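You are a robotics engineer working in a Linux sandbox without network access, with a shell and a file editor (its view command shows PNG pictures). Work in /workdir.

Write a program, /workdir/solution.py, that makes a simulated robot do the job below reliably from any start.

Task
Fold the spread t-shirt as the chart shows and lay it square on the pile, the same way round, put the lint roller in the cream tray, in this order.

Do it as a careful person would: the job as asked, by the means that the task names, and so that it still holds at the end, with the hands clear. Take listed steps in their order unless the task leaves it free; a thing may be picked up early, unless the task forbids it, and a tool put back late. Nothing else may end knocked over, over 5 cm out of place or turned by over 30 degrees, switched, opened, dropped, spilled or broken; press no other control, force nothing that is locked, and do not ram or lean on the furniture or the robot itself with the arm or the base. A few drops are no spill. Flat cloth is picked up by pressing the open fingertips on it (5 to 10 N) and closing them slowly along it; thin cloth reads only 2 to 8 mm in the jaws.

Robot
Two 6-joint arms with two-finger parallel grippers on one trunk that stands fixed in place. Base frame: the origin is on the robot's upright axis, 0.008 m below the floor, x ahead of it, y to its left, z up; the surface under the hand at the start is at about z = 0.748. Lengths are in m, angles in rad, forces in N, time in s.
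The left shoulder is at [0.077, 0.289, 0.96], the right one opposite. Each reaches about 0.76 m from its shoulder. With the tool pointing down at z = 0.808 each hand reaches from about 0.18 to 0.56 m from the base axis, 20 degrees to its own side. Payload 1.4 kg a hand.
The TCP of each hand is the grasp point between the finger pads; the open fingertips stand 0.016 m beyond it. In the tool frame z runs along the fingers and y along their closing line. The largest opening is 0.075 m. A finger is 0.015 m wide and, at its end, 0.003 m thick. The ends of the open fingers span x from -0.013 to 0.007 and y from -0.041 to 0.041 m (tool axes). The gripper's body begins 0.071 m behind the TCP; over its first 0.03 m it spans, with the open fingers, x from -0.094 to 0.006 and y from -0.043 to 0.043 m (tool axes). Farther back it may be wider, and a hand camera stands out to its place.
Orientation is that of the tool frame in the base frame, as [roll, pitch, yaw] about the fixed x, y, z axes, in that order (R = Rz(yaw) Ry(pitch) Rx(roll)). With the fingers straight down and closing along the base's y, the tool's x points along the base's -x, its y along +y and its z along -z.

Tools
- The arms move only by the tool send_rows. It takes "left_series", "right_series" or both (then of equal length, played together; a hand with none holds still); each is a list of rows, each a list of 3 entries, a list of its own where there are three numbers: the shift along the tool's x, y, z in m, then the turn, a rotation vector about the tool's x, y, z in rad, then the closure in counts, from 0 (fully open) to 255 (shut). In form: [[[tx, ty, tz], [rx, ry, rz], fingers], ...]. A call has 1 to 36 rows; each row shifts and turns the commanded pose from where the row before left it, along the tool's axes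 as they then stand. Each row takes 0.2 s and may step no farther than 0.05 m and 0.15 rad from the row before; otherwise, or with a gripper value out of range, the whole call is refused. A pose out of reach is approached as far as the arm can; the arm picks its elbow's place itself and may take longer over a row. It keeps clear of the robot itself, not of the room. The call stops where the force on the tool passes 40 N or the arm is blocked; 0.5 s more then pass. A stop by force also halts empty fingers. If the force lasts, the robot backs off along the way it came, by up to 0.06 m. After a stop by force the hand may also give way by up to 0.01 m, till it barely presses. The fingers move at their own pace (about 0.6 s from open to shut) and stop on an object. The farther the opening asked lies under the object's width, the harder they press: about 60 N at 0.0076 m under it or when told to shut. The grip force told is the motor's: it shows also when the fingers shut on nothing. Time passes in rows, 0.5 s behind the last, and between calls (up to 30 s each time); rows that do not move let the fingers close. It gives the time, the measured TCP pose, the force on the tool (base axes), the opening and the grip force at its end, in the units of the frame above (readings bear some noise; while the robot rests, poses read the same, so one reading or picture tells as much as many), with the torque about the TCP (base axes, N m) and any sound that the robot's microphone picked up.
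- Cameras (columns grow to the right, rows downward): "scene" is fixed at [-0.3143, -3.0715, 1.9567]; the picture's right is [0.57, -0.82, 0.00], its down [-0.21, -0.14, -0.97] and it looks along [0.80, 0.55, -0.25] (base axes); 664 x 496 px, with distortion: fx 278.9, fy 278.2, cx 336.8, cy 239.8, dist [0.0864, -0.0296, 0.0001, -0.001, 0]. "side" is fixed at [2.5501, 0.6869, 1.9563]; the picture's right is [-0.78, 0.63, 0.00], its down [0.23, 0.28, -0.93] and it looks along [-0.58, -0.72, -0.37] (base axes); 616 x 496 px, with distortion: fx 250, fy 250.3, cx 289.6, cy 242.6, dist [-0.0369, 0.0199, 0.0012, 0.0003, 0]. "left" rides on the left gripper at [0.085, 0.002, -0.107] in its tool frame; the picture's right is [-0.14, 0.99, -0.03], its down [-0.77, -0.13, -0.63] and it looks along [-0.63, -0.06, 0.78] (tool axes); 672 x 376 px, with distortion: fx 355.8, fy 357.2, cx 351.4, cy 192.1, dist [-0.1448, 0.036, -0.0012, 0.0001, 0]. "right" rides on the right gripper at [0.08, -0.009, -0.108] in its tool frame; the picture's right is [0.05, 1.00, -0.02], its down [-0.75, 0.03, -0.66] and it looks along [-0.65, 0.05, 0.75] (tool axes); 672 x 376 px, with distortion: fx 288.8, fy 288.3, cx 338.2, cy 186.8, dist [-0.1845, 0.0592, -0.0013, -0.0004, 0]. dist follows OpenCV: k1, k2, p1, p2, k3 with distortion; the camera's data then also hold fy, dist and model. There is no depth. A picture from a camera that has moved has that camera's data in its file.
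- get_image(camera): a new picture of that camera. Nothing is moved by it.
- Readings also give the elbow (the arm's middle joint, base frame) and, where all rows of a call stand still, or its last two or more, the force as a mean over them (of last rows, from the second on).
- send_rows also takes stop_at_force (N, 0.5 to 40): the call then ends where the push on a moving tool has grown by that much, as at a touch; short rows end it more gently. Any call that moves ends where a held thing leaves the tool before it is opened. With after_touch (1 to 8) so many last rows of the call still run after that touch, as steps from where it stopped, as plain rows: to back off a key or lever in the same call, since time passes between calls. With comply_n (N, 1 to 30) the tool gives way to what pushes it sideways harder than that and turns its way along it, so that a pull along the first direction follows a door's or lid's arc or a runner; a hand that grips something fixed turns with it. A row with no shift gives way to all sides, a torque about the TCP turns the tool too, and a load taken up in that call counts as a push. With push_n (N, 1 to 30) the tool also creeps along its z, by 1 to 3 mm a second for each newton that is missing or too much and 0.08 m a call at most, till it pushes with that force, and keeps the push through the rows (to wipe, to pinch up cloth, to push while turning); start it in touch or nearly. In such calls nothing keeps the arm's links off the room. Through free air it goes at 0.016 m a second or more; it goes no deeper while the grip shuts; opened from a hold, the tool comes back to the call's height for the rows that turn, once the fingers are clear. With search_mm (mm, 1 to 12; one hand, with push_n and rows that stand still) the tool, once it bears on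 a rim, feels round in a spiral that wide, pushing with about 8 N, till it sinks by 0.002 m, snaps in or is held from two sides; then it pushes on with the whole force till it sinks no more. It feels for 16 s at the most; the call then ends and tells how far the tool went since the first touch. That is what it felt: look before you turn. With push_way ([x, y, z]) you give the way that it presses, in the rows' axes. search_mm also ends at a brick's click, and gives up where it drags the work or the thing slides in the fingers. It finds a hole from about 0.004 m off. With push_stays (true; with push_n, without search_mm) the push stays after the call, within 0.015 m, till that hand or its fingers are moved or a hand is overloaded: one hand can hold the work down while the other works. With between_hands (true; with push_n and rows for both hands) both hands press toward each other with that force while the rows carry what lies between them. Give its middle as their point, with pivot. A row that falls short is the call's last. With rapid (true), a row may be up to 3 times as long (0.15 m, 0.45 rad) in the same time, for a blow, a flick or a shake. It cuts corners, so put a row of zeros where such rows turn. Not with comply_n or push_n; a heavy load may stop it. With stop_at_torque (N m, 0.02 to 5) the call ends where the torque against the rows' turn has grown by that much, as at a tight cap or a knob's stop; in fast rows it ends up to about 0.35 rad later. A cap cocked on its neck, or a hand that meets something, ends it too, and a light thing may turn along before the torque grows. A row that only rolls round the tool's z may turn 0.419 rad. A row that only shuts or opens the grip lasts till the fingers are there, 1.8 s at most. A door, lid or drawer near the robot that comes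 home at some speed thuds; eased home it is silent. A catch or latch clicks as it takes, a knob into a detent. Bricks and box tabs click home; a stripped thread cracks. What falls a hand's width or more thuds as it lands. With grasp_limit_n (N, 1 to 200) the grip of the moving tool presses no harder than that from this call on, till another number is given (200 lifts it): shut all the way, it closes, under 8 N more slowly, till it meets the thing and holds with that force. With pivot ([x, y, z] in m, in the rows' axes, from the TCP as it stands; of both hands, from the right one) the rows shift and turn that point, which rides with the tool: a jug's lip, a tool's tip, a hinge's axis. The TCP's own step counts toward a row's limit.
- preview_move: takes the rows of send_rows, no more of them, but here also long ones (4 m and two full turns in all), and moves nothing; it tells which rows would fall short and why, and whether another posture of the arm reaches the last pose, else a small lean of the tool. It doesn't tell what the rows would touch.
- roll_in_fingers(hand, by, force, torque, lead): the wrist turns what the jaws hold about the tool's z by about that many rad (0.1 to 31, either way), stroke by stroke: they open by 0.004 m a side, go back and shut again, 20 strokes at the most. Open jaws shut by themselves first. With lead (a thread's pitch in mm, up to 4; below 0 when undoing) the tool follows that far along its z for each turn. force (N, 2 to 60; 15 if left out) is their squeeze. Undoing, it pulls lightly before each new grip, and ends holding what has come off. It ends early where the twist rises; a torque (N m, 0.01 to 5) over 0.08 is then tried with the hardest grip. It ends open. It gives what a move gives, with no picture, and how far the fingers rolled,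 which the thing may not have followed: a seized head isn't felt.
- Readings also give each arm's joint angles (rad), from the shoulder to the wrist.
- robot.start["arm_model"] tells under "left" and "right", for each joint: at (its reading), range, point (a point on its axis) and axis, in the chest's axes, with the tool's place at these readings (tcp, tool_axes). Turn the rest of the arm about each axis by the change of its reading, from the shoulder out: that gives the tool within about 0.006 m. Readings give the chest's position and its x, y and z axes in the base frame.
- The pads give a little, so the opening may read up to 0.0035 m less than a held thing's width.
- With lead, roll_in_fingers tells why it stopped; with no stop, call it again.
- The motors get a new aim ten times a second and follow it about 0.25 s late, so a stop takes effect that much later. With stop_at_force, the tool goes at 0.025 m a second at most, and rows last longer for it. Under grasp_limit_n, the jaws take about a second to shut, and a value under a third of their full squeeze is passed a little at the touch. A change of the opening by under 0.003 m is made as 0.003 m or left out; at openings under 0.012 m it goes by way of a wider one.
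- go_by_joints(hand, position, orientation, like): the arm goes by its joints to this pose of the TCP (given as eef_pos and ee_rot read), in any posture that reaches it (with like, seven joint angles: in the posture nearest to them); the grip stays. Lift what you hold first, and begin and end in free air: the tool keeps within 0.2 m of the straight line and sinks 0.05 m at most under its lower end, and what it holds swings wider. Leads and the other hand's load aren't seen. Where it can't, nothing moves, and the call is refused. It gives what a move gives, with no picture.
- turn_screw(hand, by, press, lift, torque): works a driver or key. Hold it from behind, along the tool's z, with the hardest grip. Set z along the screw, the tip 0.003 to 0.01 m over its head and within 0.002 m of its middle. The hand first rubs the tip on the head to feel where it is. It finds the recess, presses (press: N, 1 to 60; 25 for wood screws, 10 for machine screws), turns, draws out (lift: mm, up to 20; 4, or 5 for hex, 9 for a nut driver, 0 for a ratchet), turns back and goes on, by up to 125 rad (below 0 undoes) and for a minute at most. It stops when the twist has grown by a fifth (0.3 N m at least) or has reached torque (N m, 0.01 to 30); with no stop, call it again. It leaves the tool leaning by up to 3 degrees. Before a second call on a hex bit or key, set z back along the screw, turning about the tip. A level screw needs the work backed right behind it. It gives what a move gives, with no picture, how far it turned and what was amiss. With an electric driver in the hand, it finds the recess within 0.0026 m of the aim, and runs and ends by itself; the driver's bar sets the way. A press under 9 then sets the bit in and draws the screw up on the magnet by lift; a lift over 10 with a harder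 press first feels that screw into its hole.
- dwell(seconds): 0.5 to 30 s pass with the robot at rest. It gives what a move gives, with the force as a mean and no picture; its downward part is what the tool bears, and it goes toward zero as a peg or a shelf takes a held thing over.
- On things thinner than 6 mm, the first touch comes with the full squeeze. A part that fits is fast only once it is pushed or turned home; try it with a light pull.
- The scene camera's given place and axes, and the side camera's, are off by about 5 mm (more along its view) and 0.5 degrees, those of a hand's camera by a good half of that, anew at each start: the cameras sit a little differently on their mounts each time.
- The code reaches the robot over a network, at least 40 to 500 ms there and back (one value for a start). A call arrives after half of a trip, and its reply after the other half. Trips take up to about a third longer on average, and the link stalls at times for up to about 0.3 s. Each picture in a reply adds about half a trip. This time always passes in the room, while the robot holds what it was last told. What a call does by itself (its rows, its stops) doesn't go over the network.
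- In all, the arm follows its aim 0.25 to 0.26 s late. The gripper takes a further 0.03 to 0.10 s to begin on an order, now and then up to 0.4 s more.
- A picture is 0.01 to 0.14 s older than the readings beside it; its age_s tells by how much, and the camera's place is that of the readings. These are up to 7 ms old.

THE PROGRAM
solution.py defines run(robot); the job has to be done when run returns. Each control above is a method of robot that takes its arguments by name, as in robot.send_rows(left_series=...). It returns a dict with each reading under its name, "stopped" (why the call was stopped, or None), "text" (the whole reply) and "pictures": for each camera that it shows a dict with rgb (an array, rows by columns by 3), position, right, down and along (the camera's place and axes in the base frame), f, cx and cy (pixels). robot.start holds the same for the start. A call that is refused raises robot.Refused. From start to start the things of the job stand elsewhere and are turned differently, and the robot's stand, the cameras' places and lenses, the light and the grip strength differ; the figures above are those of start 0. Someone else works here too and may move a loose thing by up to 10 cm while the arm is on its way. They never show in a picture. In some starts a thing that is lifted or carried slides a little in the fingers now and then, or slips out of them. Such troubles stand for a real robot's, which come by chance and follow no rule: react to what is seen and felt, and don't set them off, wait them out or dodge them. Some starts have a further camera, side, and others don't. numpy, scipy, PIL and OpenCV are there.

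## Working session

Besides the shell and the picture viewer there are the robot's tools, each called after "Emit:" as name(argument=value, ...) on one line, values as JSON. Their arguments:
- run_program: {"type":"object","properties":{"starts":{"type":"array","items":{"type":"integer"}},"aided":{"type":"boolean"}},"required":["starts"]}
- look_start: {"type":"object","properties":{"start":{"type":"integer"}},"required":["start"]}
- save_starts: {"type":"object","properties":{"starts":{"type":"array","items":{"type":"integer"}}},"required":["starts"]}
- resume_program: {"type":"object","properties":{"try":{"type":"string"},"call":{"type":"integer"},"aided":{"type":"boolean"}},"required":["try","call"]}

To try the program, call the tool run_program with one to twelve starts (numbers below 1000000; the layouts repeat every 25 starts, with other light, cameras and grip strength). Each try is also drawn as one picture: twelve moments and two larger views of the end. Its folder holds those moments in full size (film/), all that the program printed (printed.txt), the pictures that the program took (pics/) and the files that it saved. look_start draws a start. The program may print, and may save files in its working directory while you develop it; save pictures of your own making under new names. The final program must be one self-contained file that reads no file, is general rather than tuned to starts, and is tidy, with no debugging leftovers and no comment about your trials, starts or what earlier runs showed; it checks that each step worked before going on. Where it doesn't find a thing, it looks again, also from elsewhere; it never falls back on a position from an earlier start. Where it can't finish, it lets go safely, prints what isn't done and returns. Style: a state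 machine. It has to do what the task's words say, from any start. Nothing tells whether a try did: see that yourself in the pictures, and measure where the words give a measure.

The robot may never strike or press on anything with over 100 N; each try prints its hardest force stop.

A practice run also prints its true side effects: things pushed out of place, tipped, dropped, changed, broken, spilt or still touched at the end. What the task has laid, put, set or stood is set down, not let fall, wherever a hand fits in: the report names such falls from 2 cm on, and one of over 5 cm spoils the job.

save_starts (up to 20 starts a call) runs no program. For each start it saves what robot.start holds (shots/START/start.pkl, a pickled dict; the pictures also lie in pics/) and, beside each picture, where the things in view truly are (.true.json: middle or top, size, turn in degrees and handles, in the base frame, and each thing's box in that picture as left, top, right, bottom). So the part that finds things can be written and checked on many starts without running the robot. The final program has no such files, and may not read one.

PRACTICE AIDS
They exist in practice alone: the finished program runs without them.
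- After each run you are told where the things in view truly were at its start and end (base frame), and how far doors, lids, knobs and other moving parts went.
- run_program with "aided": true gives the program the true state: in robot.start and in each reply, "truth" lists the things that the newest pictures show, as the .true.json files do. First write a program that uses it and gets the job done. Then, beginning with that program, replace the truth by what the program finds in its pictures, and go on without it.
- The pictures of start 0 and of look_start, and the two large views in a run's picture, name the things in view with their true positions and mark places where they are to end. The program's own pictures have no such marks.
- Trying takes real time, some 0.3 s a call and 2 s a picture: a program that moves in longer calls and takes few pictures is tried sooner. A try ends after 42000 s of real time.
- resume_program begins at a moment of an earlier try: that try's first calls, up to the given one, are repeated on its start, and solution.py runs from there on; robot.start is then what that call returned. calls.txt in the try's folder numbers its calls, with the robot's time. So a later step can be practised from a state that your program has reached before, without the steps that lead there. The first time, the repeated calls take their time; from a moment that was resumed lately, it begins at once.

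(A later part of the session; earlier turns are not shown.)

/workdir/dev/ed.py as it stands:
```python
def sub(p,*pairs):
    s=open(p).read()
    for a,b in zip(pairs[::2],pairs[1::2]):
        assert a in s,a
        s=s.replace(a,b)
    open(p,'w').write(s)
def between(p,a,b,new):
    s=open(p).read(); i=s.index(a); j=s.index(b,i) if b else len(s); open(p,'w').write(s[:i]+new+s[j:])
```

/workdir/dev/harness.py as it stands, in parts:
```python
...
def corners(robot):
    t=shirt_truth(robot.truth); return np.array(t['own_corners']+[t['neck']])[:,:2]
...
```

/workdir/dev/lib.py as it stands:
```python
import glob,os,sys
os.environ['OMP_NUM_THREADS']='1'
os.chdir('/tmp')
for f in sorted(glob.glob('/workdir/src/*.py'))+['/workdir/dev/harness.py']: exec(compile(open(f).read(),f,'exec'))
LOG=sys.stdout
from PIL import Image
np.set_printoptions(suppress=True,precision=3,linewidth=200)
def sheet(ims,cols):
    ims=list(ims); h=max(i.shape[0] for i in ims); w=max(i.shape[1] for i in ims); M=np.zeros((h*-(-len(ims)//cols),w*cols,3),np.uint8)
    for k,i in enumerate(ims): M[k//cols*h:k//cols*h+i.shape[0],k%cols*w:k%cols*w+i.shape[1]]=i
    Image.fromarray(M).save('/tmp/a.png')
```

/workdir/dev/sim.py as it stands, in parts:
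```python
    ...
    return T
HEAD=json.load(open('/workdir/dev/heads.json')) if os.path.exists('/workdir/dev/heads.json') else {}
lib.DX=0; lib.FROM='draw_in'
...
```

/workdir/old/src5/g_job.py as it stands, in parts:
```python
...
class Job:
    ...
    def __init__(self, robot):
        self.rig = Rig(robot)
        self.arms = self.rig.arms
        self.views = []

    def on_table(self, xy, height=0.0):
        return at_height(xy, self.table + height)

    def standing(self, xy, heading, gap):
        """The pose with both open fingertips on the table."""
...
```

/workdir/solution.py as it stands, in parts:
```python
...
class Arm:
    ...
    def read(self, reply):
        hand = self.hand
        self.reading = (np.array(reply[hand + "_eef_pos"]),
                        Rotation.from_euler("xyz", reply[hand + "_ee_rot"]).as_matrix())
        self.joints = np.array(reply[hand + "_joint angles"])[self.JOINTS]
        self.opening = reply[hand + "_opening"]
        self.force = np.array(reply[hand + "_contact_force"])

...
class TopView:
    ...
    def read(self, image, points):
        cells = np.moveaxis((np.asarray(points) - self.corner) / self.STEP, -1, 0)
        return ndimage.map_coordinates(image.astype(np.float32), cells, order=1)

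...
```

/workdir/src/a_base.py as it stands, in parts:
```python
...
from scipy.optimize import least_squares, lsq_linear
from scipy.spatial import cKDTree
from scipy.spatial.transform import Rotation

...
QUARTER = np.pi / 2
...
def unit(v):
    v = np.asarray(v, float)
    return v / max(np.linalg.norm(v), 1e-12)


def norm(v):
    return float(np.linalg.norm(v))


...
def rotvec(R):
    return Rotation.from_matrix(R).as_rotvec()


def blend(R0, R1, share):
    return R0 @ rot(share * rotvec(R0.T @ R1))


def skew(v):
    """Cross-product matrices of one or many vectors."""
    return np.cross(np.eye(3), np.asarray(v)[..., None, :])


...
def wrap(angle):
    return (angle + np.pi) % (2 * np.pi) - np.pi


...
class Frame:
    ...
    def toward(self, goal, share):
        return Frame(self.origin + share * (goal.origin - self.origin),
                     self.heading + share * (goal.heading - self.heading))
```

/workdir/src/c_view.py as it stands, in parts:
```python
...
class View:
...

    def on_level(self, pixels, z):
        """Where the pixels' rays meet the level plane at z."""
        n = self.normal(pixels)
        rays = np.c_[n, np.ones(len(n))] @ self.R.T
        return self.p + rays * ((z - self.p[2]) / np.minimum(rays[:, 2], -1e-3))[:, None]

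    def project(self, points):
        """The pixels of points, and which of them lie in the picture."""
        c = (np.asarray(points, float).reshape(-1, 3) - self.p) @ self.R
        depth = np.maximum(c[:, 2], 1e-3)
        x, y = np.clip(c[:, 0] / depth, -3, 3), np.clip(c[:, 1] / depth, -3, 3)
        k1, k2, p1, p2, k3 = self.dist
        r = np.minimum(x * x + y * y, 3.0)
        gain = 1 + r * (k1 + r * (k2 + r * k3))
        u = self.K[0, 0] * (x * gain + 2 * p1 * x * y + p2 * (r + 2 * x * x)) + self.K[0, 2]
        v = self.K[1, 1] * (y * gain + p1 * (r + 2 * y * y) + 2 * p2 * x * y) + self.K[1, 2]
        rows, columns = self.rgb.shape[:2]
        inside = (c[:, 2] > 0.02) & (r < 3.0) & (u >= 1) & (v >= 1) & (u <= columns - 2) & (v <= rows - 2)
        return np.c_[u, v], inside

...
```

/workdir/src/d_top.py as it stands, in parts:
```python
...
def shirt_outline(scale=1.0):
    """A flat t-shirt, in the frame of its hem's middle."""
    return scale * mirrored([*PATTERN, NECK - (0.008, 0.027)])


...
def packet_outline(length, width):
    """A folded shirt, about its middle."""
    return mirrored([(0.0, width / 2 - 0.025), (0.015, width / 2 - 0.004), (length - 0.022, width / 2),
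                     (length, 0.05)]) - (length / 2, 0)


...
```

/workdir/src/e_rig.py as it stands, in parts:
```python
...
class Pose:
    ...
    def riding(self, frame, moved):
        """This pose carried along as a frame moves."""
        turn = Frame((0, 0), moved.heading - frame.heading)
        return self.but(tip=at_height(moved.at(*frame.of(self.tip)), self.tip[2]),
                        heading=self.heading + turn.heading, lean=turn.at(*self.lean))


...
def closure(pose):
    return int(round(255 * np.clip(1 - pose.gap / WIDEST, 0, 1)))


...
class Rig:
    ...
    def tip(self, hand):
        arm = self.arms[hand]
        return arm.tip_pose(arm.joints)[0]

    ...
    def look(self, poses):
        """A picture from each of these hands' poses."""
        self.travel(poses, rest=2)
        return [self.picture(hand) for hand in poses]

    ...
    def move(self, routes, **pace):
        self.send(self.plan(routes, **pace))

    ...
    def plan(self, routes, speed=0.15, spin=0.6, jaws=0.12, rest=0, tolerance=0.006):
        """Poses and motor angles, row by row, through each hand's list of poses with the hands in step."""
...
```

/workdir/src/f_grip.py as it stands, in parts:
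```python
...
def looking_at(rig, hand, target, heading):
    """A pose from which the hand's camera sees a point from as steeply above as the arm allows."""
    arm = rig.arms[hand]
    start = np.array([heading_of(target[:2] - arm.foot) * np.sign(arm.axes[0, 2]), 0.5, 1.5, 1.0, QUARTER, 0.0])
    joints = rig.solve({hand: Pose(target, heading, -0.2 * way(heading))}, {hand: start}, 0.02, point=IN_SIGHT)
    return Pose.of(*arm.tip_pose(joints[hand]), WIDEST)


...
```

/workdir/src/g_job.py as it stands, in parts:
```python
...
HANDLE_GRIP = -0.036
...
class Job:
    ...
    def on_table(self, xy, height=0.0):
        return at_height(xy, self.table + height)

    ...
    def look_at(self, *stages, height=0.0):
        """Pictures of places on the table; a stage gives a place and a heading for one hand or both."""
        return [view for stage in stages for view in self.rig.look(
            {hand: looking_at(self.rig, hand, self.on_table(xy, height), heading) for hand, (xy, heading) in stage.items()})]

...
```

```bash
cd /workdir && cat src/e_rig.py src/f_grip.py
```

```text
# ---------------------------------------------------------------- moving

class Pose:
    """The fingertips' place, the hand's heading and lean, the opening, and the force to bear down with.

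    Heading and lean give way where the arm needs it; with `level`, only so that both fingertips stay level.
    """

    def __init__(self, tip, heading, lean=(0.0, 0.0), gap=0.0, press=0.0, level=0.0):
        self.tip, self.heading, self.lean = np.array(tip, float), heading, np.array(lean, float)
        self.gap, self.press, self.level = gap, press, level

    @classmethod
    def of(cls, tip, R, gap):
        lean = np.arccos(np.clip(-R[2, 2], -1, 1)) * unit(R[:2, 2])
        roll = tool_axes(0.0, lean).T @ R
        return cls(tip, np.arctan2(roll[0, 1], roll[0, 0]), lean, gap)

    @property
    def R(self):
        return tool_axes(self.heading, self.lean)

    def but(self, shift=(0.0, 0.0, 0.0), **changes):
        return Pose(**{**vars(self), "tip": self.tip + shift, **changes})

    def above(self, z):
        return self.but(max(z - self.tip[2], 0.0) * UP, press=0.0, level=0.0)

    def toward(self, goal, share):
        return Pose(**{name: value + share * (getattr(goal, name) - value) for name, value in vars(self).items()})

    def riding(self, frame, moved):
        """This pose carried along as a frame moves."""
        turn = Frame((0, 0), moved.heading - frame.heading)
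        return self.but(tip=at_height(moved.at(*frame.of(self.tip)), self.tip[2]),
                        heading=self.heading + turn.heading, lean=turn.at(*self.lean))


def viewpoint(tip, heading, lean=(0, 0), side=1.0):
    """An open hand's pose from degrees; side -1 mirrors it."""
    return Pose(np.multiply(tip, (1, side, 1)), side * np.radians(heading), np.radians(lean) * (1, side), WIDEST)


def closure(pose):
    return int(round(255 * np.clip(1 - pose.gap / WIDEST, 0, 1)))


FREE_AIR = 0.125    # the fingertips' least height over the table on their way
ARM_GAP = 0.032
READY = {hand: viewpoint((0.3, 0.32, 0.98), 0, side=side) for hand, side in SIDE.items()}


class Rig:
    """Both arms, driven by true fingertip poses."""

    def __init__(self, robot):
        self.robot = robot
        self.arms = {hand: Arm(robot.start, hand) for hand in HANDS}
        self.table = 0.0
        self.take_goals()

    def take_goals(self):
        """Take the present aims as the poses from which the next move starts."""
        self.goal = {hand: Pose.of(*arm.tip_pose(arm.aim_joints), arm.gap) for hand, arm in self.arms.items()}

    def tip(self, hand):
        arm = self.arms[hand]
        return arm.tip_pose(arm.joints)[0]

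    def lag(self, hand):
        """How far the fingertips rest short of their aim, on the level."""
        arm = self.arms[hand]
        return at_height(np.clip(arm.tip_pose(arm.aim_joints)[0] - self.tip(hand), -0.01, 0.01), 0.0)

    def look(self, poses):
        """A picture from each of these hands' poses."""
        self.travel(poses, rest=2)
        return [self.picture(hand) for hand in poses]

    def picture(self, hand):
        return View(self.robot.get_image(camera=hand)["pictures"][hand], self.arms[hand], self.arms[OTHER[hand]])

    def move(self, routes, **pace):
        self.send(self.plan(routes, **pace))

    def travel(self, poses, speed=0.25, rest=0):
        """Go through free air, by the first way on which the arms keep clear."""
        rise = {hand: self.goal[hand].above(self.table + FREE_AIR) for hand in poses}
        over = {hand: pose.above(self.table + FREE_AIR) for hand, pose in poses.items()}
        aside = {hand: READY[hand].but(gap=pose.gap) for hand, pose in poses.items()}
        detours = [[]] + [[{**rise, hand: over[hand]}] for hand in poses] + [[aside]]
        detours += [[aside, {**aside, hand: over[hand]}] for hand in poses]
        self.send(first_that_works(
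            lambda detour: self.plan({hand: [stage[hand] for stage in [rise, *detour, over, poses]] for hand in poses},
                                     speed=speed, spin=1.2, rest=rest, tolerance=0.02), detours))

    def plan(self, routes, speed=0.15, spin=0.6, jaws=0.12, rest=0, tolerance=0.006):
        """Poses and motor angles, row by row, through each hand's list of poses with the hands in step."""
        routes = {hand: [route] if isinstance(route, Pose) else route for hand, route in routes.items()}
        steps = [{hand: self.goal[hand] for hand in routes}]
        for k in range(max(map(len, routes.values()))):
            legs = {hand: (steps[-1][hand], route[min(k, len(route) - 1)]) for hand, route in routes.items()}
            seconds = max(max(norm(b.tip - a.tip) / speed, abs(b.gap - a.gap) / jaws, abs(b.press - a.press) / 15,
                              norm([b.heading - a.heading, *(b.lean - a.lean)]) / spin) for a, b in legs.values())
            count = int(np.ceil(seconds / ROW_TIME - 1e-3))
            steps += [{hand: a.toward(b, (i + 1) / count) for hand, (a, b) in legs.items()} for i in range(count)]
        for margin in (0.0, 0.01, 0.02, 0.035):
            joints, plan = {hand: arm.aim_joints for hand, arm in self.arms.items()}, []
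            for step in steps[1:]:
                joints = self.solve(step, joints, tolerance + margin, margin)
                plan.append({hand: (pose, joints[hand]) for hand, pose in step.items()})
            if not plan or self.allowed(plan):
                break
        return plan + plan[-1:] * rest

    def allowed(self, plan):
        """Whether the robot's own guard lets the arms come as near to its body and each other as a plan has it."""
        series = {}
        for hand in plan[0]:
            arm = self.arms[hand]
            aims = [arm.aim] + [arm.chain(step[hand][1])[:2] for step in plan[::-1 - len(plan) // 36][::-1]]
            series[hand + "_series"] = [[(R0.T @ (p - p0)).tolist(), rotvec(R0.T @ R).tolist(), closure(plan[-1][hand][0])]
                                        for (p0, R0), (p, R) in zip(aims, aims[1:])]
        return "would meet" not in self.robot.preview_move(**series)["text"]

    def solve(self, poses, joints, tolerance, margin=0.0, point=(0.0, 0.0, TIP)):
        """Motor angles near these for the poses, with the arms clear of the trunk, the table and each other."""
        bodies = {hand: Body(self.arms[hand], q) for hand, q in joints.items()}
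        low, high = np.hstack([(self.arms[hand].low, self.arms[hand].high) for hand in poses])
        q, pace, last = np.hstack([joints[hand] for hand in poses]), 1.0, 0.0
        for _ in range(60):
            terms = [({hand: slopes}, misses) for hand, pose in poses.items() for slopes, misses in
                     [*bodies[hand].wishes(pose, point), *bodies[hand].hindrances(self.table, margin)]]
            if len(bodies) == 2:
                left, right = bodies["left"], bodies["right"]
                i, j, depths, apart = left.overlaps(left.balls, Body.BEYOND_ELBOW, right.balls, right.balls,
                                                    Body.RADII + ARM_GAP + margin)
                terms.append(({"left": left.slopes(i, apart), "right": right.slopes(j, -apart)}, depths))
            J = np.block([[slopes.get(hand, np.zeros((len(misses), 6))) for hand in poses] for slopes, misses in terms])
            miss = np.hstack([misses for _, misses in terms])
            step = lsq_linear(100 * np.r_[J, 0.005 * np.eye(len(q))], 100 * np.r_[miss, np.zeros(len(q))],
                              (np.maximum(low - q, -0.2), np.minimum(high - q, 0.2)), method="bvls").x
            pace = 0.6 * pace if np.sum(step * last) < 0 else min(1.0, 1.1 * pace)
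            last = pace * step
            if np.abs(last).max() < 5e-4:
                break
            q = q + last
            bodies.update({hand: Body(self.arms[hand], part) for hand, part in zip(poses, q.reshape(-1, 6))})
        short = max(norm(poses[hand].tip - bodies[hand].p - bodies[hand].R @ point) for hand in poses)
        if short > tolerance or np.abs(miss).max() > 0.035:
            raise Unreachable(f"the arms can't get to {[np.round(pose.tip, 2).tolist() for pose in poses.values()]}")
        return {hand: body.q for hand, body in bodies.items()}

    def send(self, plan):
        """Play a plan. A step in which the robot's own guard holds an arm back a little is passed over."""
        while plan:
            rows, steps = [], []
            for k, step in enumerate(plan):
                rows += self.rows_to(step)
                steps += [k] * (len(rows) - len(steps))
                if len(rows) > 30:
                    break
            plan = plan[steps[self.call(rows) - 1] + 1:]

    def rows_to(self, step):
        """Aim at a step of a plan; give the rows that lead there."""
        legs = {}
        for hand, (pose, joints) in step.items():
            arm = self.arms[hand]
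            (p0, R0), arm.aim = arm.aim, arm.chain(arm.pressing(joints, pose.press))[:2]
            arm.aim_joints, arm.gap, self.goal[hand] = joints, pose.gap, pose
            legs[hand] = (R0, arm.aim[0] - p0, rotvec(R0.T @ arm.aim[1]), closure(pose))
        parts = 1 + int(max(max(norm(shift) / 0.049, norm(turn) / 0.148) for _, shift, turn, _ in legs.values()))
        return [{hand: [np.round((R0 @ rot(turn * i / parts)).T @ shift / parts, 7).tolist(),
                        np.round(turn / parts, 7).tolist(), fingers]
                 for hand, (R0, shift, turn, fingers) in legs.items()} for i in range(parts)]

    def shut(self, hands, force):
        """Close the jaws slowly till they hold with that force."""
        for hand in hands:
            self.arms[hand].gap, self.goal[hand] = 0.0, self.goal[hand].but(gap=0.0)
        self.call([{hand: [[0, 0, 0], [0, 0, 0], 255] for hand in hands}], grasp_limit_n=force)

    def call(self, rows, **options):
        """Send rows; give the number of those that were played."""
        hands = list(rows[0])
        reply = self.robot.send_rows(**{hand + "_series": [row[hand] for row in rows] for hand in hands}, **options)
        for arm in self.arms.values():
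            arm.read(reply)
        stop, held_back = reply["stopped"], re.search(r"out of reach.*?row (\d+).*?short by ([\d.]+) m", reply["text"])
        if not stop and not held_back:
            return len(rows)
        for hand in hands:
            if not stop:    # how far the aim was cut back isn't told, so it is set to where the hand stands
                with suppress(self.robot.Refused):
                    self.robot.go_by_joints(hand=hand, position=reply[hand + "_eef_pos"],
                                            orientation=reply[hand + "_ee_rot"], like=reply[hand + "_joint angles"])
            self.arms[hand].halt()
        self.take_goals()
        if stop or float(held_back[2]) > 0.035:
            raise (Slip if "left the tool" in str(stop) else Blocked)(stop or held_back[0])
        return int(held_back[1])


# ---------------------------------------------------------------- handling cloth

IN_SIGHT = (-0.1, 0.0, 0.235)   # the middle of what a hand's camera sees past the fingers, in the tool's axes
THINNEST = 0.0013       # the least opening at which the jaws have a safe hold of cloth
BOTH_LAYERS = 0.00255   # the least opening on a pleat of the shirt's front and back
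HALF_SHUT = 0.031


def looking_at(rig, hand, target, heading):
    """A pose from which the hand's camera sees a point from as steeply above as the arm allows."""
    arm = rig.arms[hand]
    start = np.array([heading_of(target[:2] - arm.foot) * np.sign(arm.axes[0, 2]), 0.5, 1.5, 1.0, QUARTER, 0.0])
    joints = rig.solve({hand: Pose(target, heading, -0.2 * way(heading))}, {hand: start}, 0.02, point=IN_SIGHT)
    return Pose.of(*arm.tip_pose(joints[hand]), WIDEST)


def set_down(rig, poses):
    """Bring open fingertips over their places; give the poses that make up for where the soft arms rest."""
    rig.travel({hand: pose.but(0.04 * UP) for hand, pose in poses.items()}, rest=1)
    return {hand: pose.but(rig.lag(hand)) for hand, pose in poses.items()}


def bear_down(rig, poses, force):
    rig.move({hand: [pose, pose.but(press=force)] for hand, pose in poses.items()}, speed=0.05, tolerance=0.01)


def grip(rig, hands, least, most=0.02, force=CLOTH_GRIP):
    """Shut the jaws; let go again unless each has caught something of the right thickness."""
    rig.shut(hands, force)
    for hand in hands:
        if not least <= rig.arms[hand].opening <= most:
            let_go(rig, hands, 0.06)
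            raise Missed(f"the {hand} hand hasn't got a proper hold")


def pinch(rig, hand, pose):
    """Gather both layers of the flat shirt between the open fingertips, opening them wider if that fails."""
    for gap in (pose.gap, pose.gap + 0.008):
        with suppress(Missed):
            bear_down(rig, set_down(rig, {hand: pose.but(gap=gap)}), 10.0)
            return grip(rig, [hand], BOTH_LAYERS)
    bear_down(rig, set_down(rig, {hand: pose.but(gap=pose.gap + 0.016)}), 10.0)
    return grip(rig, [hand], THINNEST)


def take_edge(rig, poses, inward, step=0.0, least=THINNEST):
    """Scoop an edge up against the finger that stands on it at each pose's tip, `step` higher than the other one.

    Gives the poses in which the edge is held.
    """
    def astride(hand, pose, gap):
        closing = left_of(way(pose.heading))
        closing *= np.sign(closing @ inward[hand])
        return pose.but(at_height(-closing * gap / 2, step / 2), gap=gap, lean=pose.lean + closing * step / gap)

    wide = {hand: astride(hand, pose, pose.gap) for hand, pose in poses.items()}
    down = set_down(rig, wide)
    bear_down(rig, down, 9.0)
    rig.move({hand: astride(hand, pose, HALF_SHUT).but(down[hand].tip - wide[hand].tip, press=9.0)
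              for hand, pose in poses.items()}, jaws=0.05, tolerance=0.01)
    grip(rig, poses, least)
    return {hand: pose.but(tip=at_height(rig.tip(hand), pose.tip[2]), gap=0.0) for hand, pose in poses.items()}


def carry(rig, *legs, speed):
    """Move held cloth along these routes, pausing after each. If it slips early on, take it back to where it lay."""
    done = []
    for routes in legs:
        plan = rig.plan(routes, speed=speed, rest=1, tolerance=0.01)
        try:
            rig.send(plan)
        except Slip:
            at = int(np.argmin([sum(norm(pose.tip - rig.tip(hand)) for hand, (pose, _) in step.items()) for step in plan]))
            late = routes is legs[-1] and len(done) + at > len(plan) / 2
            rig.send(plan[at:] if late else (done + plan[:at + 1])[::-1])
            return
        done += plan


def let_go(rig, hands, gap):
    """Open the jaws, draw the fingers back along themselves, and twist them out of any cloth that has caught on them."""
    opened = {hand: rig.goal[hand].but(gap=gap, press=0.0, level=0.0) for hand in hands}
    rig.move(opened, tolerance=0.03)
    back = {hand: pose.but(-0.035 * pose.R[:, 2]) for hand, pose in opened.items()}
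    rig.move({hand: [pose.but(rise * UP, heading=pose.heading + twist)
                     for rise, twist in ((0.0, 0.0), (0.003, 0.28), (0.006, -0.28), (0.03, 0.0))]
              for hand, pose in back.items()}, speed=0.1, spin=0.75, tolerance=0.03)


def turning_over(held, end, rise):
    """Poses that swing a held edge over to its end pose like a page."""
    return [held.toward(end, share).but(tip=held.toward(end, (1 - np.cos(np.pi * share)) / 2).tip
                                        + (rise * np.sin(np.pi * share) + 0.008 * (1 - share)) * UP)
            for share in np.linspace(0, 1, 11)]


def by_hand(stages):
    """Each hand's route from a list of poses for both."""
    return {hand: [stage[hand] for stage in stages] for hand in stages[0]}


def beside(pile, roller):
    """The lint roller's frame, moved away from the pile till no part of it reaches over that."""
    while (np.abs(pile.of(roller.at(np.linspace(-0.09, 0.1, 9)))) < pile.sizes / 2 + 0.04).all(1).any():
        roller = Frame(roller.origin + 0.004 * unit(roller.origin - pile.origin), roller.heading)
    return roller
```

```bash
cd /workdir && cat src/g_job.py
```

```text
# ---------------------------------------------------------------- the job

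# Fingertip place, heading and lean (degrees) of the left hand; the right one mirrors them.
LOOK_ROUND = [{hand: viewpoint(*pose, side) for hand, side in SIDE.items()} for pose in [
    ((0.25, 0.22, 1.00), 0, (0, 0)), ((0.20, 0.20, 0.94), 20, (-15, 0)),
    ((0.30, 0.16, 0.94), 50, (10, -18)), ((0.42, 0.20, 0.97), 0, (2, 0)),
    ((0.46, 0.17, 0.89), -15, (25, -10)), ((0.44, 0.38, 0.92), -85, (15, 10)),
    ((0.30, 0.44, 0.98), -50, (0, 0)), ((0.24, 0.30, 0.98), -35, (15, 15))]]
STRETCHED = {"left": viewpoint((0.62, 0.34, 0.89), 90, (30, 0)), "right": viewpoint((0.56, 0.04, 0.89), 75, (28, 15))}

# The side folds' distance from the shirt's middle. It is less at the hem, so that the hem stays hidden.
AT_HEM, AT_COLLAR = 0.095, 0.102
BEND = 0.004        # the cloth that a side fold takes up
HEM_SHORT = 0.025   # how far short of the collar's tips the hem is laid
HEM_GRIP, SHOULDER_GRIP = np.array([(0.018, -AT_HEM - BEND), (0.402, -AT_COLLAR - BEND)])
HANDLE_GRIP = -0.036
# The hem's way to the collar: the share of it that is gone, the height, and the share of the hand's turn.
HEM_PATH = [(0.0, 0.008, 0.0), (0.03, 0.036, 0.15), (0.1, 0.06, 0.35), (0.25, 0.07, 0.6), (0.5, 0.1, 0.8),
            (0.75, 0.12, 0.9), (0.98, 0.11, 1.0), (1.04, 0.06, 1.0), (1.0, 0.03, 1.0)]

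# The shirt's shape after each fold, and the state that goes on from there.
SHAPES = [(shirt_outline, [1.0], "draw_in"),
          (half_folded_outline, (AT_HEM, AT_COLLAR), "fold_far_side"),
          (strip_outline, (2 * AT_HEM, 2 * AT_COLLAR, NECK[0]), "fold_hem"),
          (packet_outline, PACKET, "swing_round")]


class Job:
    """The states of the job. Each does one step and names the next state."""

    def __init__(self, robot):
        self.rig = Rig(robot)
        self.visits = Counter()
        self.open_tasks = ["fold the t-shirt and lay it square on the pile", "put the lint roller in the tray"]
        self.folds = 0
        self.table = self.near = self.overview = self.top = self.sizes = None
        self.shirt = self.pile = self.roller = self.tray = None

    def on_table(self, xy, height=0.0):
        return at_height(xy, self.table + height)

    def standing(self, xy, heading, gap):
        """The pose with both open fingertips on the table."""
        return Pose(self.on_table(xy), heading, gap=gap, level=1.0)

    def look_round(self, stages=LOOK_ROUND):
        self.overview = [view for stage in stages for view in self.rig.look(stage)]
        return self.overview

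    def look_at(self, *stages, height=0.0):
        """Pictures of places on the table; a stage gives a place and a heading for one hand or both."""
        return [view for stage in stages for view in self.rig.look(
            {hand: looking_at(self.rig, hand, self.on_table(xy, height), heading) for hand, (xy, heading) in stage.items()})]

    def look_along_shirt(self):
        return self.look_at(*[{"left": (self.shirt.at(0.35, -0.04), heading), "right": (self.shirt.at(0.04, -0.04), heading)}
                              for heading in (0.0, QUARTER)[::(-1) ** (self.folds + 1)]])

    def locate(self, finder, last, headings, height):
        """Look closely where a thing was last seen. If it isn't there, look all round for it first."""
        def closely(near):
            near = near or finder(self.overview, self.table, (0.46, -0.34), 0.36)
            views = self.look_at(*[{"right": (near.origin, heading)} for heading in headings], height=height)
            thing = finder(views, self.table, near.origin, 0.24)
            if thing.share < 0.42:
                raise NotFound("the outline of what was looked for isn't clear")
            return thing

        try:
            return closely(last)
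        except NotFound:
            self.look_round()
            return closely(None)

    def loose_cloth(self, views, centre):
        """The top view of the cloth on the table, without the pile."""
        top = TopView(views, self.on_table(centre, 0.003), 0.42)
        top.mask &= ~top.within(self.pile.at(*packet_outline(*self.pile.sizes).T), 0.06)
        return top

    def recognise(self, views, centre, heading, spread, uncovered=0.002):
        """Find the shirt in the most folded shape that covers all but a small area; give the state for that shape."""
        self.top = top = self.loose_cloth(views, centre)
        for folds in range(self.folds, -1, -1):
            shape, sizes, state = SHAPES[folds]
            frame, sizes, share = top.find(shape, sizes, heading, spread if folds else np.pi)
            if share > 0.55 and top.surplus(frame.at(*shape(*sizes).T), 0.025) < uncovered:
                self.folds, self.shirt, self.sizes = folds, Frame(frame.origin, wrap(frame.heading)), sizes
                return state
        raise NotFound("the shirt doesn't lie in any shape of the chart")

    # ------------------------------------------------------------ the t-shirt

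    def survey(self):
        """Look round with both hands, and learn from the pictures where the hands and the table truly are."""
        rig = self.rig
        views = self.look_round([*LOOK_ROUND[:4], STRETCHED, *LOOK_ROUND[4:]])
        points = calibrate(rig.arms, views)
        flat = points[(np.abs(points - (0.5, 0.2, 0.75)) < (0.25, 0.25, 0.1)).all(1)]
        flat = flat[np.abs(flat[:, 2] - np.median(flat[:, 2])) < 0.008]
        self.table = rig.table = level(rig.arms, views, points, flat)[1] - 0.004
        rig.take_goals()
        self.pile = find_pile(views, self.table, (0.4, -0.3), 0.32)
        state = self.recognise(views, (0.52, 0.22), 0.0, np.pi)
        nearest = np.r_[self.shirt.at(*shirt_outline().T), self.pile.at(*packet_outline(*self.pile.sizes).T)][:, 0].min()
        self.near = np.clip(nearest - 0.035, 0.265, 0.32)
        return state

    def inspect(self):
        """See how far the shirt has come to be folded, and go on from there."""
        try:
            return self.recognise(self.look_along_shirt(), self.shirt.at(0.22), self.shirt.heading, 0.24)
        except (NotFound, Unreachable):
            return self.recognise(self.look_round(), (0.48, 0.22), self.shirt.heading, 0.8, 0.008)

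    def draw_in(self):
        """Pinch the hem on one side's fold line, and slide the shirt till that side's shoulder is within reach."""
        rig, shirt = self.rig, self.shirt
        rig.travel({"left": READY["left"]})
        pinch(rig, "right", self.standing(shirt.at(*HEM_GRIP), shirt.heading, 0.04))
        steadying = set_down(rig, {"left": self.standing(shirt.at(0.25, 0.1), shirt.heading, 0.05)})["left"]
        poses = {"left": steadying.but(press=4.0), "right": rig.goal["right"].above(self.table + 0.008)}
        rig.move({"left": [poses["left"].but(press=0.0), poses["left"]], "right": poses["right"]}, speed=0.06)
        self.shirt = Frame((self.near + 0.01, 0.08), np.radians(30)).moved(*-HEM_GRIP)
        rig.move({hand: [pose.riding(shirt, shirt.toward(self.shirt, share)) for share in np.linspace(0.2, 1, 5)]
                  for hand, pose in poses.items()}, speed=0.11, tolerance=0.01)
        let_go(rig, ["left"], 0.05)
        return "turn_face_down"

    def turn_face_down(self):
        """Lift the shirt along that fold line and lay it face down, that side and its sleeve folded in."""
        rig = self.rig
        views = self.look_at({"left": (self.shirt.at(0.39, -0.05), self.shirt.heading)})
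        top = TopView(views, self.on_table(self.shirt.at(0.3), 0.003), 0.32)
        shirt, _, share = top.fit(shirt_outline, [1.0], self.shirt, lambda ahead, left: ahead > 0.24)
        if share < 0.7 or norm(shirt.of(rig.tip("right")) - HEM_GRIP) > 0.04 or rig.arms["right"].opening < THINNEST:
            raise NotFound("the shirt hasn't followed the hands")
        edge = top.edge_near(shirt.at(*SHOULDER_GRIP + (0.017, 0)), shirt.ahead, 0.012)
        pinch(rig, "left", self.standing(edge - 0.017 * shirt.ahead, shirt.heading, 0.04))

        held = {hand: pose.above(self.table + 0.012) for hand, pose in rig.goal.items()}
        span = rig.tip("left")[:2] - rig.tip("right")[:2]
        first, last = heading_of(span), QUARTER + heading_of(SHOULDER_GRIP - HEM_GRIP)

        def line(corner, heading):
            tips = {"right": corner, "left": corner + at_height(way(heading), 0) * norm(span)}
            return {hand: Pose(tips[hand], heading) for hand in HANDS}

        def out(distance, height):
            return self.on_table((min(self.near + distance, 0.59), 0.035), height)

        start, slant = held["right"].tip, 1.35
        stages = [held] + [line(start + (out(0.18, 0.375) - start) * (*[ease(1.3 * s - 0.3)] * 2, min(1, 1.4 * s)),
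                                first + (slant - first) * ease(1.15 * s - 0.1)) for s in np.linspace(0.1, 1, 10)]
        stages += [line(out(distance, 0.375), slant) for distance in (0.25, 0.32)]
        laying = [(0.3, 0.265), (0.19, 0.155), (0.09, 0.06), (0.05, 0.025), (0.01, 0.015)]
        carry(rig, by_hand(stages), by_hand([line(out(*place), last) for place in laying]), speed=0.145)
        let_go(rig, HANDS, 0.04)
        self.folds, self.shirt = 1, Frame(out(0.0, 0.0), QUARTER).moved(-HEM_GRIP[0], -AT_HEM)
        return "inspect"

    def fold_far_side(self):
        """Fold the other side and its sleeve in, by the hem's corner and the cuff."""
        rig, top, shirt, (at_hem, at_collar) = self.rig, self.top, self.shirt, self.sizes
        cuff = [shirt.at(*corner * (1, -1)) for corner in (SLEEVE_TIP, CUFF_END)]
        inward = {"left": left_of(unit(cuff[0] - cuff[1])), "right": shirt.left}
        hem = top.edge_near(shirt.at(0.0, 0.025 - HEM_CORNER[1]), -shirt.ahead)
        edges = {"left": cuff[0] + 0.02 * unit(cuff[1] - cuff[0]), "right": hem + 0.018 * shirt.ahead - 0.025 * shirt.left}
        spots = {hand: top.edge_near(edges[hand], -inward[hand]) + 0.03 * inward[hand] for hand in HANDS}
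        hands = [hand for hand in HANDS if top.read(top.mask | ~top.seen, [spots[hand]])[0] > 0.5] or HANDS
        held = take_edge(rig, {hand: self.standing(spots[hand], heading_of(-left_of(inward[hand])), 0.048)
                               for hand in hands}, inward, 0.001)
        crease = (shirt.at(0.0, (at_hem - 3 * AT_HEM) / 2 - BEND), shirt.at(NECK[0], (at_collar - 3 * AT_COLLAR) / 2))
        ends = {hand: Pose(self.on_table(reflected(spots[hand], *crease), 0.02), QUARTER + turn, 0.8 * way(turn))
                for hand, turn in (("left", 0.3), ("right", 0.0))}
        carry(rig, {hand: turning_over(held[hand], ends[hand], 0.38 * norm(ends[hand].tip - held[hand].tip))
                    for hand in hands}, speed=0.12)
        let_go(rig, hands, 0.025)
        self.folds = 2
        return "inspect"

    def fold_hem(self):
        """Bring the hem up to the collar."""
        rig, strip, length = self.rig, self.shirt, self.sizes[2]
        depth, heading = 0.028, strip.heading - QUARTER
        spot = self.top.edge_near(strip.origin, -strip.ahead, 0.012) + depth * strip.ahead
        rig.travel({"right": READY["right"]})
        held = take_edge(rig, {"left": self.standing(spot, heading, 0.046)}, {"left": strip.ahead}, 0.001)
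        end = Pose(self.on_table(strip.at(length - HEM_SHORT - depth), 0.03), heading, -0.9 * strip.ahead)
        route = [held["left"].toward(end, turned).but(tip=self.on_table(held["left"].toward(end, gone).tip, height))
                 for gone, height, turned in HEM_PATH]
        carry(rig, {"left": route}, speed=0.13)
        let_go(rig, ["left"], 0.03)
        self.folds = 3
        return "inspect"

    def swing_round(self):
        """Slide the packet round under the left hand till both hands can take it."""
        rig, lying = self.rig, self.shirt
        self.shirt = Frame((self.near + 0.12, 0.11), np.radians(195))
        heading = np.radians(30) + lying.heading - self.shirt.heading
        bear_down(rig, set_down(rig, {"left": self.standing(lying.origin, heading, 0.07).but(0.004 * UP)}), 4.0)
        rig.move({"left": [rig.goal["left"].riding(lying, lying.toward(self.shirt, share)) for share in np.linspace(0.1, 1, 10)]},
                 speed=0.1, tolerance=0.01)
        let_go(rig, ["left"], 0.07)
        return "stack"

    def stack(self):
        """Lift the packet by its folded end, and lay it on the pile with its other face up."""
        rig, middle = self.rig, self.shirt.origin
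        rig.travel(READY)
        self.pile = pile = self.locate(find_pile, self.pile, (1.2, 0.0, -1.2), 0.06)
        rig.travel({"right": READY["right"]})
        views = self.look_at(*[{"left": (middle + (dx, 0), heading)} for dx, heading in ((0.04, 1.2), (-0.02, -0.2), (0.04, -QUARTER))])
        top = TopView(views, self.on_table(middle, 0.012), 0.2, folded, 0.8)
        packet, (length, width), share = top.find(packet_outline, PACKET, self.shirt.heading, 0.64)
        if share < 0.55 or abs(length - PACKET[0]) > 0.05:
            return "inspect"
        if norm(packet.origin - middle) > 0.05 or abs(packet.heading - self.shirt.heading) > 0.35:
            self.shirt = packet
            return "swing_round"
        facing = packet.moved(0.0, turn=-np.pi)

        def pair(frame, z, back=0.0, gap=0.0):
            return {hand: Pose(at_height(frame.at(0.0, side * (width / 2 - 0.028)), z), frame.heading - QUARTER,
                               back * frame.ahead - side * 0.43 * frame.left, gap, level=float(gap > 0))
                    for hand, side in SIDE.items()}

        end, over = facing.moved(length / 2 - 0.045), pile.moved(0.126, -0.003)
        take_edge(rig, pair(end, self.table, gap=0.072), dict.fromkeys(HANDS, -facing.ahead), 0.005,
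                  0.0055 if self.visits["stack"] < 3 else THINNEST)
        lifting = [pair(end.moved(-back), self.table + height) for back, height in
                   [(0.0, 0.02), (0.015, 0.09), (0.06, 0.17), (0.08, 0.28)]]
        lifting += [pair(end.moved(-0.08).toward(over, share), pile.z + 0.225) for share in (0.33, 0.67, 1.0)]
        laying = [pair(over.moved(-back), pile.z + height, lean) for back, height, lean in
                  [(0.0, 0.19, 0.0), (0.05, 0.14, 0.2), (0.125, 0.085, 0.5), (0.175, 0.05, 0.7), (0.103 + length / 2, 0.022, 0.8)]]
        carry(rig, by_hand(lifting), by_hand(laying), speed=0.11)
        let_go(rig, HANDS, 0.025)
        return "pat_smooth"

    def pat_smooth(self):
        """Pat the shirt down on the pile."""
        rig, pile = self.rig, self.pile
        rig.travel(READY)
        for spot in [(0.055, 0.04), (0.055, -0.04), (-0.005, -0.04), (-0.005, 0.04), (-0.07, 0.04), (-0.07, -0.04)]:
            pose = Pose(at_height(pile.at(*spot), pile.z + 0.005), pile.heading, gap=0.04)
            rig.travel({"right": pose.but(0.05 * UP)})
            rig.move({"right": [pose, pose.but(press=3.0), pose, pose.but(0.05 * UP)]}, speed=0.06, tolerance=0.02)
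        return "check_stack"

    def check_stack(self):
        """See that the shirt has left the table, and that it lies square on the pile."""
        views = self.look_at({"left": (self.shirt.origin, 0.0)})
        if self.loose_cloth(views, self.shirt.origin).mask.sum() * TopView.STEP ** 2 > 0.02:
            return "inspect"
        self.rig.travel(READY)
        before, now = self.pile, self.locate(find_pile, self.pile, (-1.2, 0.0, 1.2), 0.08)
        off = np.abs(before.of(now.at(*packet_outline(*now.sizes).T)) - packet_outline(*before.sizes)).max()
        print(f"The shirt lies on the pile, within {1000 * off:.0f} mm of its edges.")
        if off < 0.025:
            self.open_tasks.pop(0)
        return "take_roller"

    # ------------------------------------------------------------ the lint roller

    def take_roller(self):
        """Take the lint roller by its handle."""
        rig = self.rig
        self.tray = self.locate(find_tray, self.tray, (1.2, 0.0, -1.2), 0.05)
        self.roller = self.locate(find_roller, self.roller, (-1.2, 0.0, 1.0), 0.02)
        for _ in range(4):
            roller = self.roller
            outward = heading_of(roller.origin - rig.arms["right"].foot)
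            heading = outward + wrap(2 * (roller.heading - outward)) / 2
            pose = self.standing(roller.at(HANDLE_GRIP), heading, 0.042)
            pose = pose.but((roller.z - 0.013 - self.table) * UP, lean=0.3 * way(heading))
            self.roller = find_handle(rig.look({"right": pose.but(0.09 * UP)}), at_height(roller.origin, roller.z), 0.2)
            if norm(self.roller.at(HANDLE_GRIP) - pose.tip[:2]) < 0.012 and abs(wrap(self.roller.heading - roller.heading)) < 0.15:
                break
        else:
            raise NotFound("the lint roller doesn't stay in its place")
        rig.move({"right": pose.but(rig.lag("right"))}, speed=0.1)
        grip(rig, ["right"], 0.009, 0.028, 30.0)
        return "lay_roller"

    def lay_roller(self):
        """Carry the lint roller low round the pile, and set it down along the tray."""
        rig, roller, tray, pile = self.rig, self.roller, self.tray, self.pile
        held = rig.goal["right"].but(tip=self.on_table(roller.at(HANDLE_GRIP), 0.005), level=0.0)
        outward = heading_of(tray.origin - rig.arms["right"].foot)
        handy = outward + 0.56 * np.sign(left_of(way(outward)) @ (pile.origin - tray.origin))
        goal = Frame(tray.origin, roller.heading + handy + wrap(2 * (tray.heading - handy)) / 2 - held.heading)
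        frames = [roller, *[beside(pile, roller.toward(goal, share)) for share in np.linspace(0.1, 0.9, 9)], goal]
        route = [held.riding(roller, frame).but(0.055 * UP) for frame in frames]
        rig.move({"right": route}, speed=0.12, rest=2, tolerance=0.01)
        if rig.arms["right"].opening < 0.009:
            raise Slip("the lint roller has left the fingers")
        rim = RimView([rig.picture("right")], at_height(tray.origin, tray.z), 0.16, ridge)
        if self.visits["lay_roller"] < 3 and rim.confirms(tray.at(*tray_outline(*tray.sizes).T)) < 0.5 * tray.share:
            rig.move({"right": route[::-1]}, speed=0.12, tolerance=0.01)
            raise NotFound("the tray has been moved")
        rig.move({"right": route[-1].but(rig.lag("right") - 0.049 * UP)}, speed=0.05, tolerance=0.01)
        let_go(rig, ["right"], 0.034)
        self.roller = goal
        return "check_roller"

    def check_roller(self):
        """See that both ends of the lint roller lie within the tray's rim."""
        self.tray = self.locate(find_tray, self.tray, (1.2, 0.0, -1.2), 0.05)
        self.roller = self.locate(find_roller, self.roller, (-1.2, 0.0, 1.2), 0.05)
        if (np.abs(self.tray.of(self.roller.at(np.array([-0.085, 0.09])))) > np.divide(TRAY, 2) - 0.004).any():
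            return "take_roller"
        print("The lint roller lies in the tray.")
        self.open_tasks.pop()
        return None

    def put_down(self):
        """Lower whatever the hands still hold onto what lies under it, and let go."""
        rig, pile = self.rig, self.pile
        poses = {hand: rig.goal[hand] for hand, arm in rig.arms.items() if arm.gap == 0 and arm.opening > 0.0005}
        for hand, pose in poses.items():
            ground = pile.z + 0.01 if (np.abs(pile.of(pose.tip)) < pile.sizes / 2 + 0.02).all() else self.table
            poses[hand] = pose.but(tip=at_height(pose.tip, ground + 0.012), press=0.0)
        if poses:
            with suppress(Trouble):
                rig.move(poses, speed=0.06, tolerance=0.03)
            let_go(rig, poses, 0.04)


# Each state, and the state that follows when it fails.
FALLBACK = {"survey": "survey", "inspect": "inspect", "draw_in": "inspect", "turn_face_down": "inspect",
            "fold_far_side": "inspect", "fold_hem": "inspect", "swing_round": "inspect", "stack": "stack",
            "pat_smooth": "check_stack", "check_stack": "check_stack",
            "take_roller": "take_roller", "lay_roller": "take_roller", "check_roller": "check_roller"}


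def run(robot):
    job, state = Job(robot), "survey"
    while state and job.visits[state] < (12 if state == "inspect" else 5):
        job.visits[state] += 1
        try:
            state = getattr(job, state)()
        except (Trouble, robot.Refused) as problem:
            print(f"{state}: {problem}")
            with suppress(Trouble, robot.Refused):
                job.put_down()
            state = FALLBACK[state]
    with suppress(Trouble, robot.Refused):
        job.rig.travel(READY)
    for task in job.open_tasks:
        print("Not done:", task)
```

```bash
cd /workdir && cat dev/build.sh; cat dev/e20.py; cat dev/sum.sh; for f in src/*.py; do echo "== $f"; head -3 $f | cat -A | cut -c1-80; tail -2 $f | cat -A | cut -c1-80; done; which pyflakes pycodestyle flake8; python3 -m pyflakes --version
```

```text
#!/bin/bash
cd /workdir; cat src/*.py dev/harness.py "$@" > solution.py; python3 -m py_compile solution.py; date
def main(robot):
    robot=Spy(robot); instrument(robot); job=Job(robot); rig=job.rig
    if 'setup' in globals(): setup()
    last=[]
    wrap_after(Job,'look_at',lambda r,*a,**k:last.__setitem__(slice(None),r))
    def located(now,self,finder,*a):
        if STATE[0]=='check_stack':
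            b=job.pile; keep(robot,'final',drawn(last,at_height(b.origin,b.z+.012),.17,None,[b.at(*packet_outline(*b.sizes).T)],step=.001))
            say(verdict(robot.truth,b.heading),'| seen',np.rint(1e3*np.r_[b.of(now.origin),now.sizes-b.sizes,now.z-b.z]).astype(int).tolist(),round(np.degrees(now.heading-b.heading)))
    wrap_after(Job,'locate',located)
    drive(robot,job,'survey')
    rig.travel(READY); say('open',job.open_tasks)
#!/bin/bash
cd /workdir; for r in $(ls -dv runs/${1}_*); do echo "${r#*start}: G$(grep -c '^ G' $r/log.txt) $(grep -E 'near/|RETRY|EXC|!!|^open|confirms|surplus' $r/log.txt | sed 's/near.far.right.left//' | cut -c1-150 | tr '\n' ';' | sed 's/, /,/g' | cut -c1-${W:-600})"; done; date
== src/a_base.py
import re$
from collections import Counter$
from contextlib import suppress$
$
$
== src/b_arm.py
# ---------------------------------------------------------------- arms$
$
class Arm:$
        yield 0.2 * pose.level * np.cross(self.axes, self.R[:, 1])[:, 2:].T, 0.2
$
== src/c_view.py
# ---------------------------------------------------------------- pictures$
$
class View:$
$
$
== src/d_top.py
# ---------------------------------------------------------------- finding cloth
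$
def teal(view):$
    return Thing(frame, sizes, top.z, share)$
$
== src/e_rig.py
$
# ---------------------------------------------------------------- moving$
$
        return int(held_back[1])$
$
== src/f_grip.py
$
# ---------------------------------------------------------------- handling clot
$
    return roller$
$
== src/g_job.py
$
# ---------------------------------------------------------------- the job$
$
    for task in job.open_tasks:$
        print("Not done:", task)$which: no pyflakes in (/usr/local/sbin:/usr/local/bin:/usr/sbin:/usr/bin:/sbin:/bin)
which: no pycodestyle in (/usr/local/sbin:/usr/local/bin:/usr/sbin:/usr/bin:/sbin:/bin)
which: no flake8 in (/usr/local/sbin:/usr/local/bin:/usr/sbin:/usr/bin:/sbin:/bin)
python3.13: No module named pyflakes
```

```bash
cd /workdir && cat > dev/release.py <<'EOF'
import glob,ast,re
parts=[open(f).read().strip('\n') for f in sorted(glob.glob('/workdir/src/*.py'))]
text='\n\n\n'.join(parts)+'\n'
open('/workdir/solution.py','w').write(text)
tree=ast.parse(text)
names=set()
for n in ast.walk(tree):
    if isinstance(n,(ast.FunctionDef,ast.ClassDef)): names.add(n.name)
    if isinstance(n,ast.Name) and isinstance(n.ctx,ast.Store): names.add(n.id)
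    if isinstance(n,ast.Attribute) and isinstance(n.ctx,ast.Store): names.add(n.attr)
    if isinstance(n,ast.alias): names.add(n.asname or n.name)
print('used once:',[n for n in sorted(names) if len(re.findall(r'\b'+n+r'\b',text))<2])
L=text.split('\n')
print(len(L),'lines; long:',[(i+1,len(l)) for i,l in enumerate(L) if len(l)>120])
EOF
python3 dev/release.py; awk 'length>120{print NR": "$0}' solution.py
```

```text
used once: ['ARMPIT', 'SHOULDER', 'blend', 'cKDTree', 'on_level']
1455 lines; long: [(697, 122), (913, 123), (1068, 123), (1076, 121), (1156, 125), (1159, 125), (1208, 121), (1271, 123), (1306, 130), (1317, 136), (1339, 131), (1381, 131)]
697:         spots = np.interp(np.arange(0.003, lengths.sum(), 0.006), np.r_[0, lengths.cumsum()], np.arange(len(corners) + 1))
913:             series[hand + "_series"] = [[(R0.T @ (p - p0)).tolist(), rotvec(R0.T @ R).tolist(), closure(plan[-1][hand][0])]
1068:             at = int(np.argmin([sum(norm(pose.tip - rig.tip(hand)) for hand, (pose, _) in step.items()) for step in plan]))
1076:     """Open the jaws, draw the fingers back along themselves, and twist them out of any cloth that has caught on them."""
1156:             {hand: looking_at(self.rig, hand, self.on_table(xy, height), heading) for hand, (xy, heading) in stage.items()})]
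1159:         return self.look_at(*[{"left": (self.shirt.at(0.35, -0.04), heading), "right": (self.shirt.at(0.04, -0.04), heading)}
1208:         nearest = np.r_[self.shirt.at(*shirt_outline().T), self.pile.at(*packet_outline(*self.pile.sizes).T)][:, 0].min()
1271:         edges = {"left": cuff[0] + 0.02 * unit(cuff[1] - cuff[0]), "right": hem + 0.018 * shirt.ahead - 0.025 * shirt.left}
1306:         rig.move({"left": [rig.goal["left"].riding(lying, lying.toward(self.shirt, share)) for share in np.linspace(0.1, 1, 10)]},
1317:         views = self.look_at(*[{"left": (middle + (dx, 0), heading)} for dx, heading in ((0.04, 1.2), (-0.02, -0.2), (0.04, -QUARTER))])
1339:                   [(0.0, 0.19, 0.0), (0.05, 0.14, 0.2), (0.125, 0.085, 0.5), (0.175, 0.05, 0.7), (0.103 + length / 2, 0.022, 0.8)]]
1381:             if norm(self.roller.at(HANDLE_GRIP) - pose.tip[:2]) < 0.012 and abs(wrap(self.roller.heading - roller.heading)) < 0.15:
```

```bash
cd /workdir && cp -r src old/src7 && cat dev/ed.py && grep -n "blend\|cKDTree\|on_level\|ARMPIT\|SHOULDER\b" dev/harness.py dev/sim.py dev/lib.py | cut -c1-160
```

```text
def sub(p,*pairs):
    s=open(p).read()
    for a,b in zip(pairs[::2],pairs[1::2]):
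        assert a in s,a
        s=s.replace(a,b)
    open(p,'w').write(s)
def between(p,a,b,new):
    s=open(p).read(); i=s.index(a); j=s.index(b,i) if b else len(s); open(p,'w').write(s[:i]+new+s[j:])
```

```bash
cd /workdir/dev && cat > /tmp/t.py <<'EOF'
import sys; sys.path.insert(0,'/workdir/dev')
from ed import *
S='/workdir/src/'
sub(S+'a_base.py','from scipy.spatial import cKDTree\n','')
between(S+'a_base.py','def blend(','def skew(','')
between(S+'c_view.py','    def on_level(','    def project(','')
sub(S+'d_top.py',
'''        spots = np.interp(np.arange(0.003, lengths.sum(), 0.006), np.r_[0, lengths.cumsum()], np.arange(len(corners) + 1))
''','''        starts = np.r_[0, lengths.cumsum()]
        spots = np.interp(np.arange(0.003, starts[-1], 0.006), starts, np.arange(len(starts)))
''')
sub(S+'e_rig.py',
'''            arm = self.arms[hand]
            aims = [arm.aim]''','''            arm, fingers = self.arms[hand], closure(plan[-1][hand][0])
            aims = [arm.aim]''',
'rotvec(R0.T @ R).tolist(), closure(plan[-1][hand][0])]','rotvec(R0.T @ R).tolist(), fingers]')
sub(S+'f_grip.py',
'''            at = int(np.argmin([sum(norm(pose.tip - rig.tip(hand)) for hand, (pose, _) in step.items()) for step in plan]))
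''','''            away = [sum(norm(pose.tip - rig.tip(hand)) for hand, (pose, _) in step.items()) for step in plan]
            at = int(np.argmin(away))
''',
'"""Open the jaws, draw the fingers back along themselves, and twist them out of any cloth that has caught on them."""',
'"""Open the jaws, draw the fingers back, and twist them out of any cloth that has caught on them."""')
sub(S+'g_job.py',
'''        return [view for stage in stages for view in self.rig.look(
            {hand: looking_at(self.rig, hand, self.on_table(xy, height), heading) for hand, (xy, heading) in stage.items()})]
''','''        views = []
        for stage in stages:
            views += self.rig.look({hand: looking_at(self.rig, hand, self.on_table(xy, height), heading)
                                    for hand, (xy, heading) in stage.items()})
        return views
''',
'''        return self.look_at(*[{"left": (self.shirt.at(0.35, -0.04), heading), "right": (self.shirt.at(0.04, -0.04), heading)}
''','''        collar, hem = self.shirt.at(0.35, -0.04), self.shirt.at(0.04, -0.04)
        return self.look_at(*[{"left": (collar, heading), "right": (hem, heading)}
''',
'''        nearest = np.r_[self.shirt.at(*shirt_outline().T), self.pile.at(*packet_outline(*self.pile.sizes).T)][:, 0].min()
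        self.near = np.clip(nearest - 0.035, 0.265, 0.32)
''','''        corners = np.r_[self.shirt.at(*shirt_outline().T), self.pile.at(*packet_outline(*self.pile.sizes).T)]
        self.near = np.clip(corners[:, 0].min() - 0.035, 0.265, 0.32)
''',
'''        edges = {"left": cuff[0] + 0.02 * unit(cuff[1] - cuff[0]), "right": hem + 0.018 * shirt.ahead - 0.025 * shirt.left}
''','''        edges = {"left": cuff[0] + 0.02 * unit(cuff[1] - cuff[0]),
                 "right": hem + 0.018 * shirt.ahead - 0.025 * shirt.left}
''',
'''        rig.move({"left": [rig.goal["left"].riding(lying, lying.toward(self.shirt, share)) for share in np.linspace(0.1, 1, 10)]},
                 speed=0.1, tolerance=0.01)
''','''        frames = [lying.toward(self.shirt, share) for share in np.linspace(0.1, 1, 10)]
        rig.move({"left": [rig.goal["left"].riding(lying, frame) for frame in frames]}, speed=0.1, tolerance=0.01)
''',
'''        views = self.look_at(*[{"left": (middle + (dx, 0), heading)} for dx, heading in ((0.04, 1.2), (-0.02, -0.2), (0.04, -QUARTER))])
''','''        views = self.look_at(*[{"left": (middle + (dx, 0), heading)}
                               for dx, heading in ((0.04, 1.2), (-0.02, -0.2), (0.04, -QUARTER))])
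''',
'''                  [(0.0, 0.19, 0.0), (0.05, 0.14, 0.2), (0.125, 0.085, 0.5), (0.175, 0.05, 0.7), (0.103 + length / 2, 0.022, 0.8)]]
''','''                  [(0.0, 0.19, 0.0), (0.05, 0.14, 0.2), (0.125, 0.085, 0.5), (0.175, 0.05, 0.7),
                   (0.103 + length / 2, 0.022, 0.8)]]
''',
'''            if norm(self.roller.at(HANDLE_GRIP) - pose.tip[:2]) < 0.012 and abs(wrap(self.roller.heading - roller.heading)) < 0.15:
''','''            shift, turn = self.roller.at(HANDLE_GRIP) - pose.tip[:2], wrap(self.roller.heading - roller.heading)
            if norm(shift) < 0.012 and abs(turn) < 0.15:
''')
EOF
python3 /tmp/t.py && python3 release.py && (time python3 sim.py | grep -v '^The ' | tail -30 | cut -c1-160)
```

```text
used once: ['ARMPIT', 'SHOULDER']
1454 lines; long: []
3
bad
0 near 0.265 pile [ 0.39 -0.24] -27 t 257 jump 0.44 clear -0.012 cpu 4 ok
0 near 0.265 pile [ 0.39 -0.24] -27 t 257 jump 0.44 clear -0.012 cpu 4 ok
7 near 0.265 pile [ 0.32 -0.3 ] 4 t 256 jump 0.44 clear -0.003 cpu 4 ok
16 near 0.278 pile [ 0.44 -0.2 ] 12 t 255 jump 0.45 clear -0.005 cpu 4 ok
real	0m54.692s
user	1m44.712s
sys	0m0.131s
```

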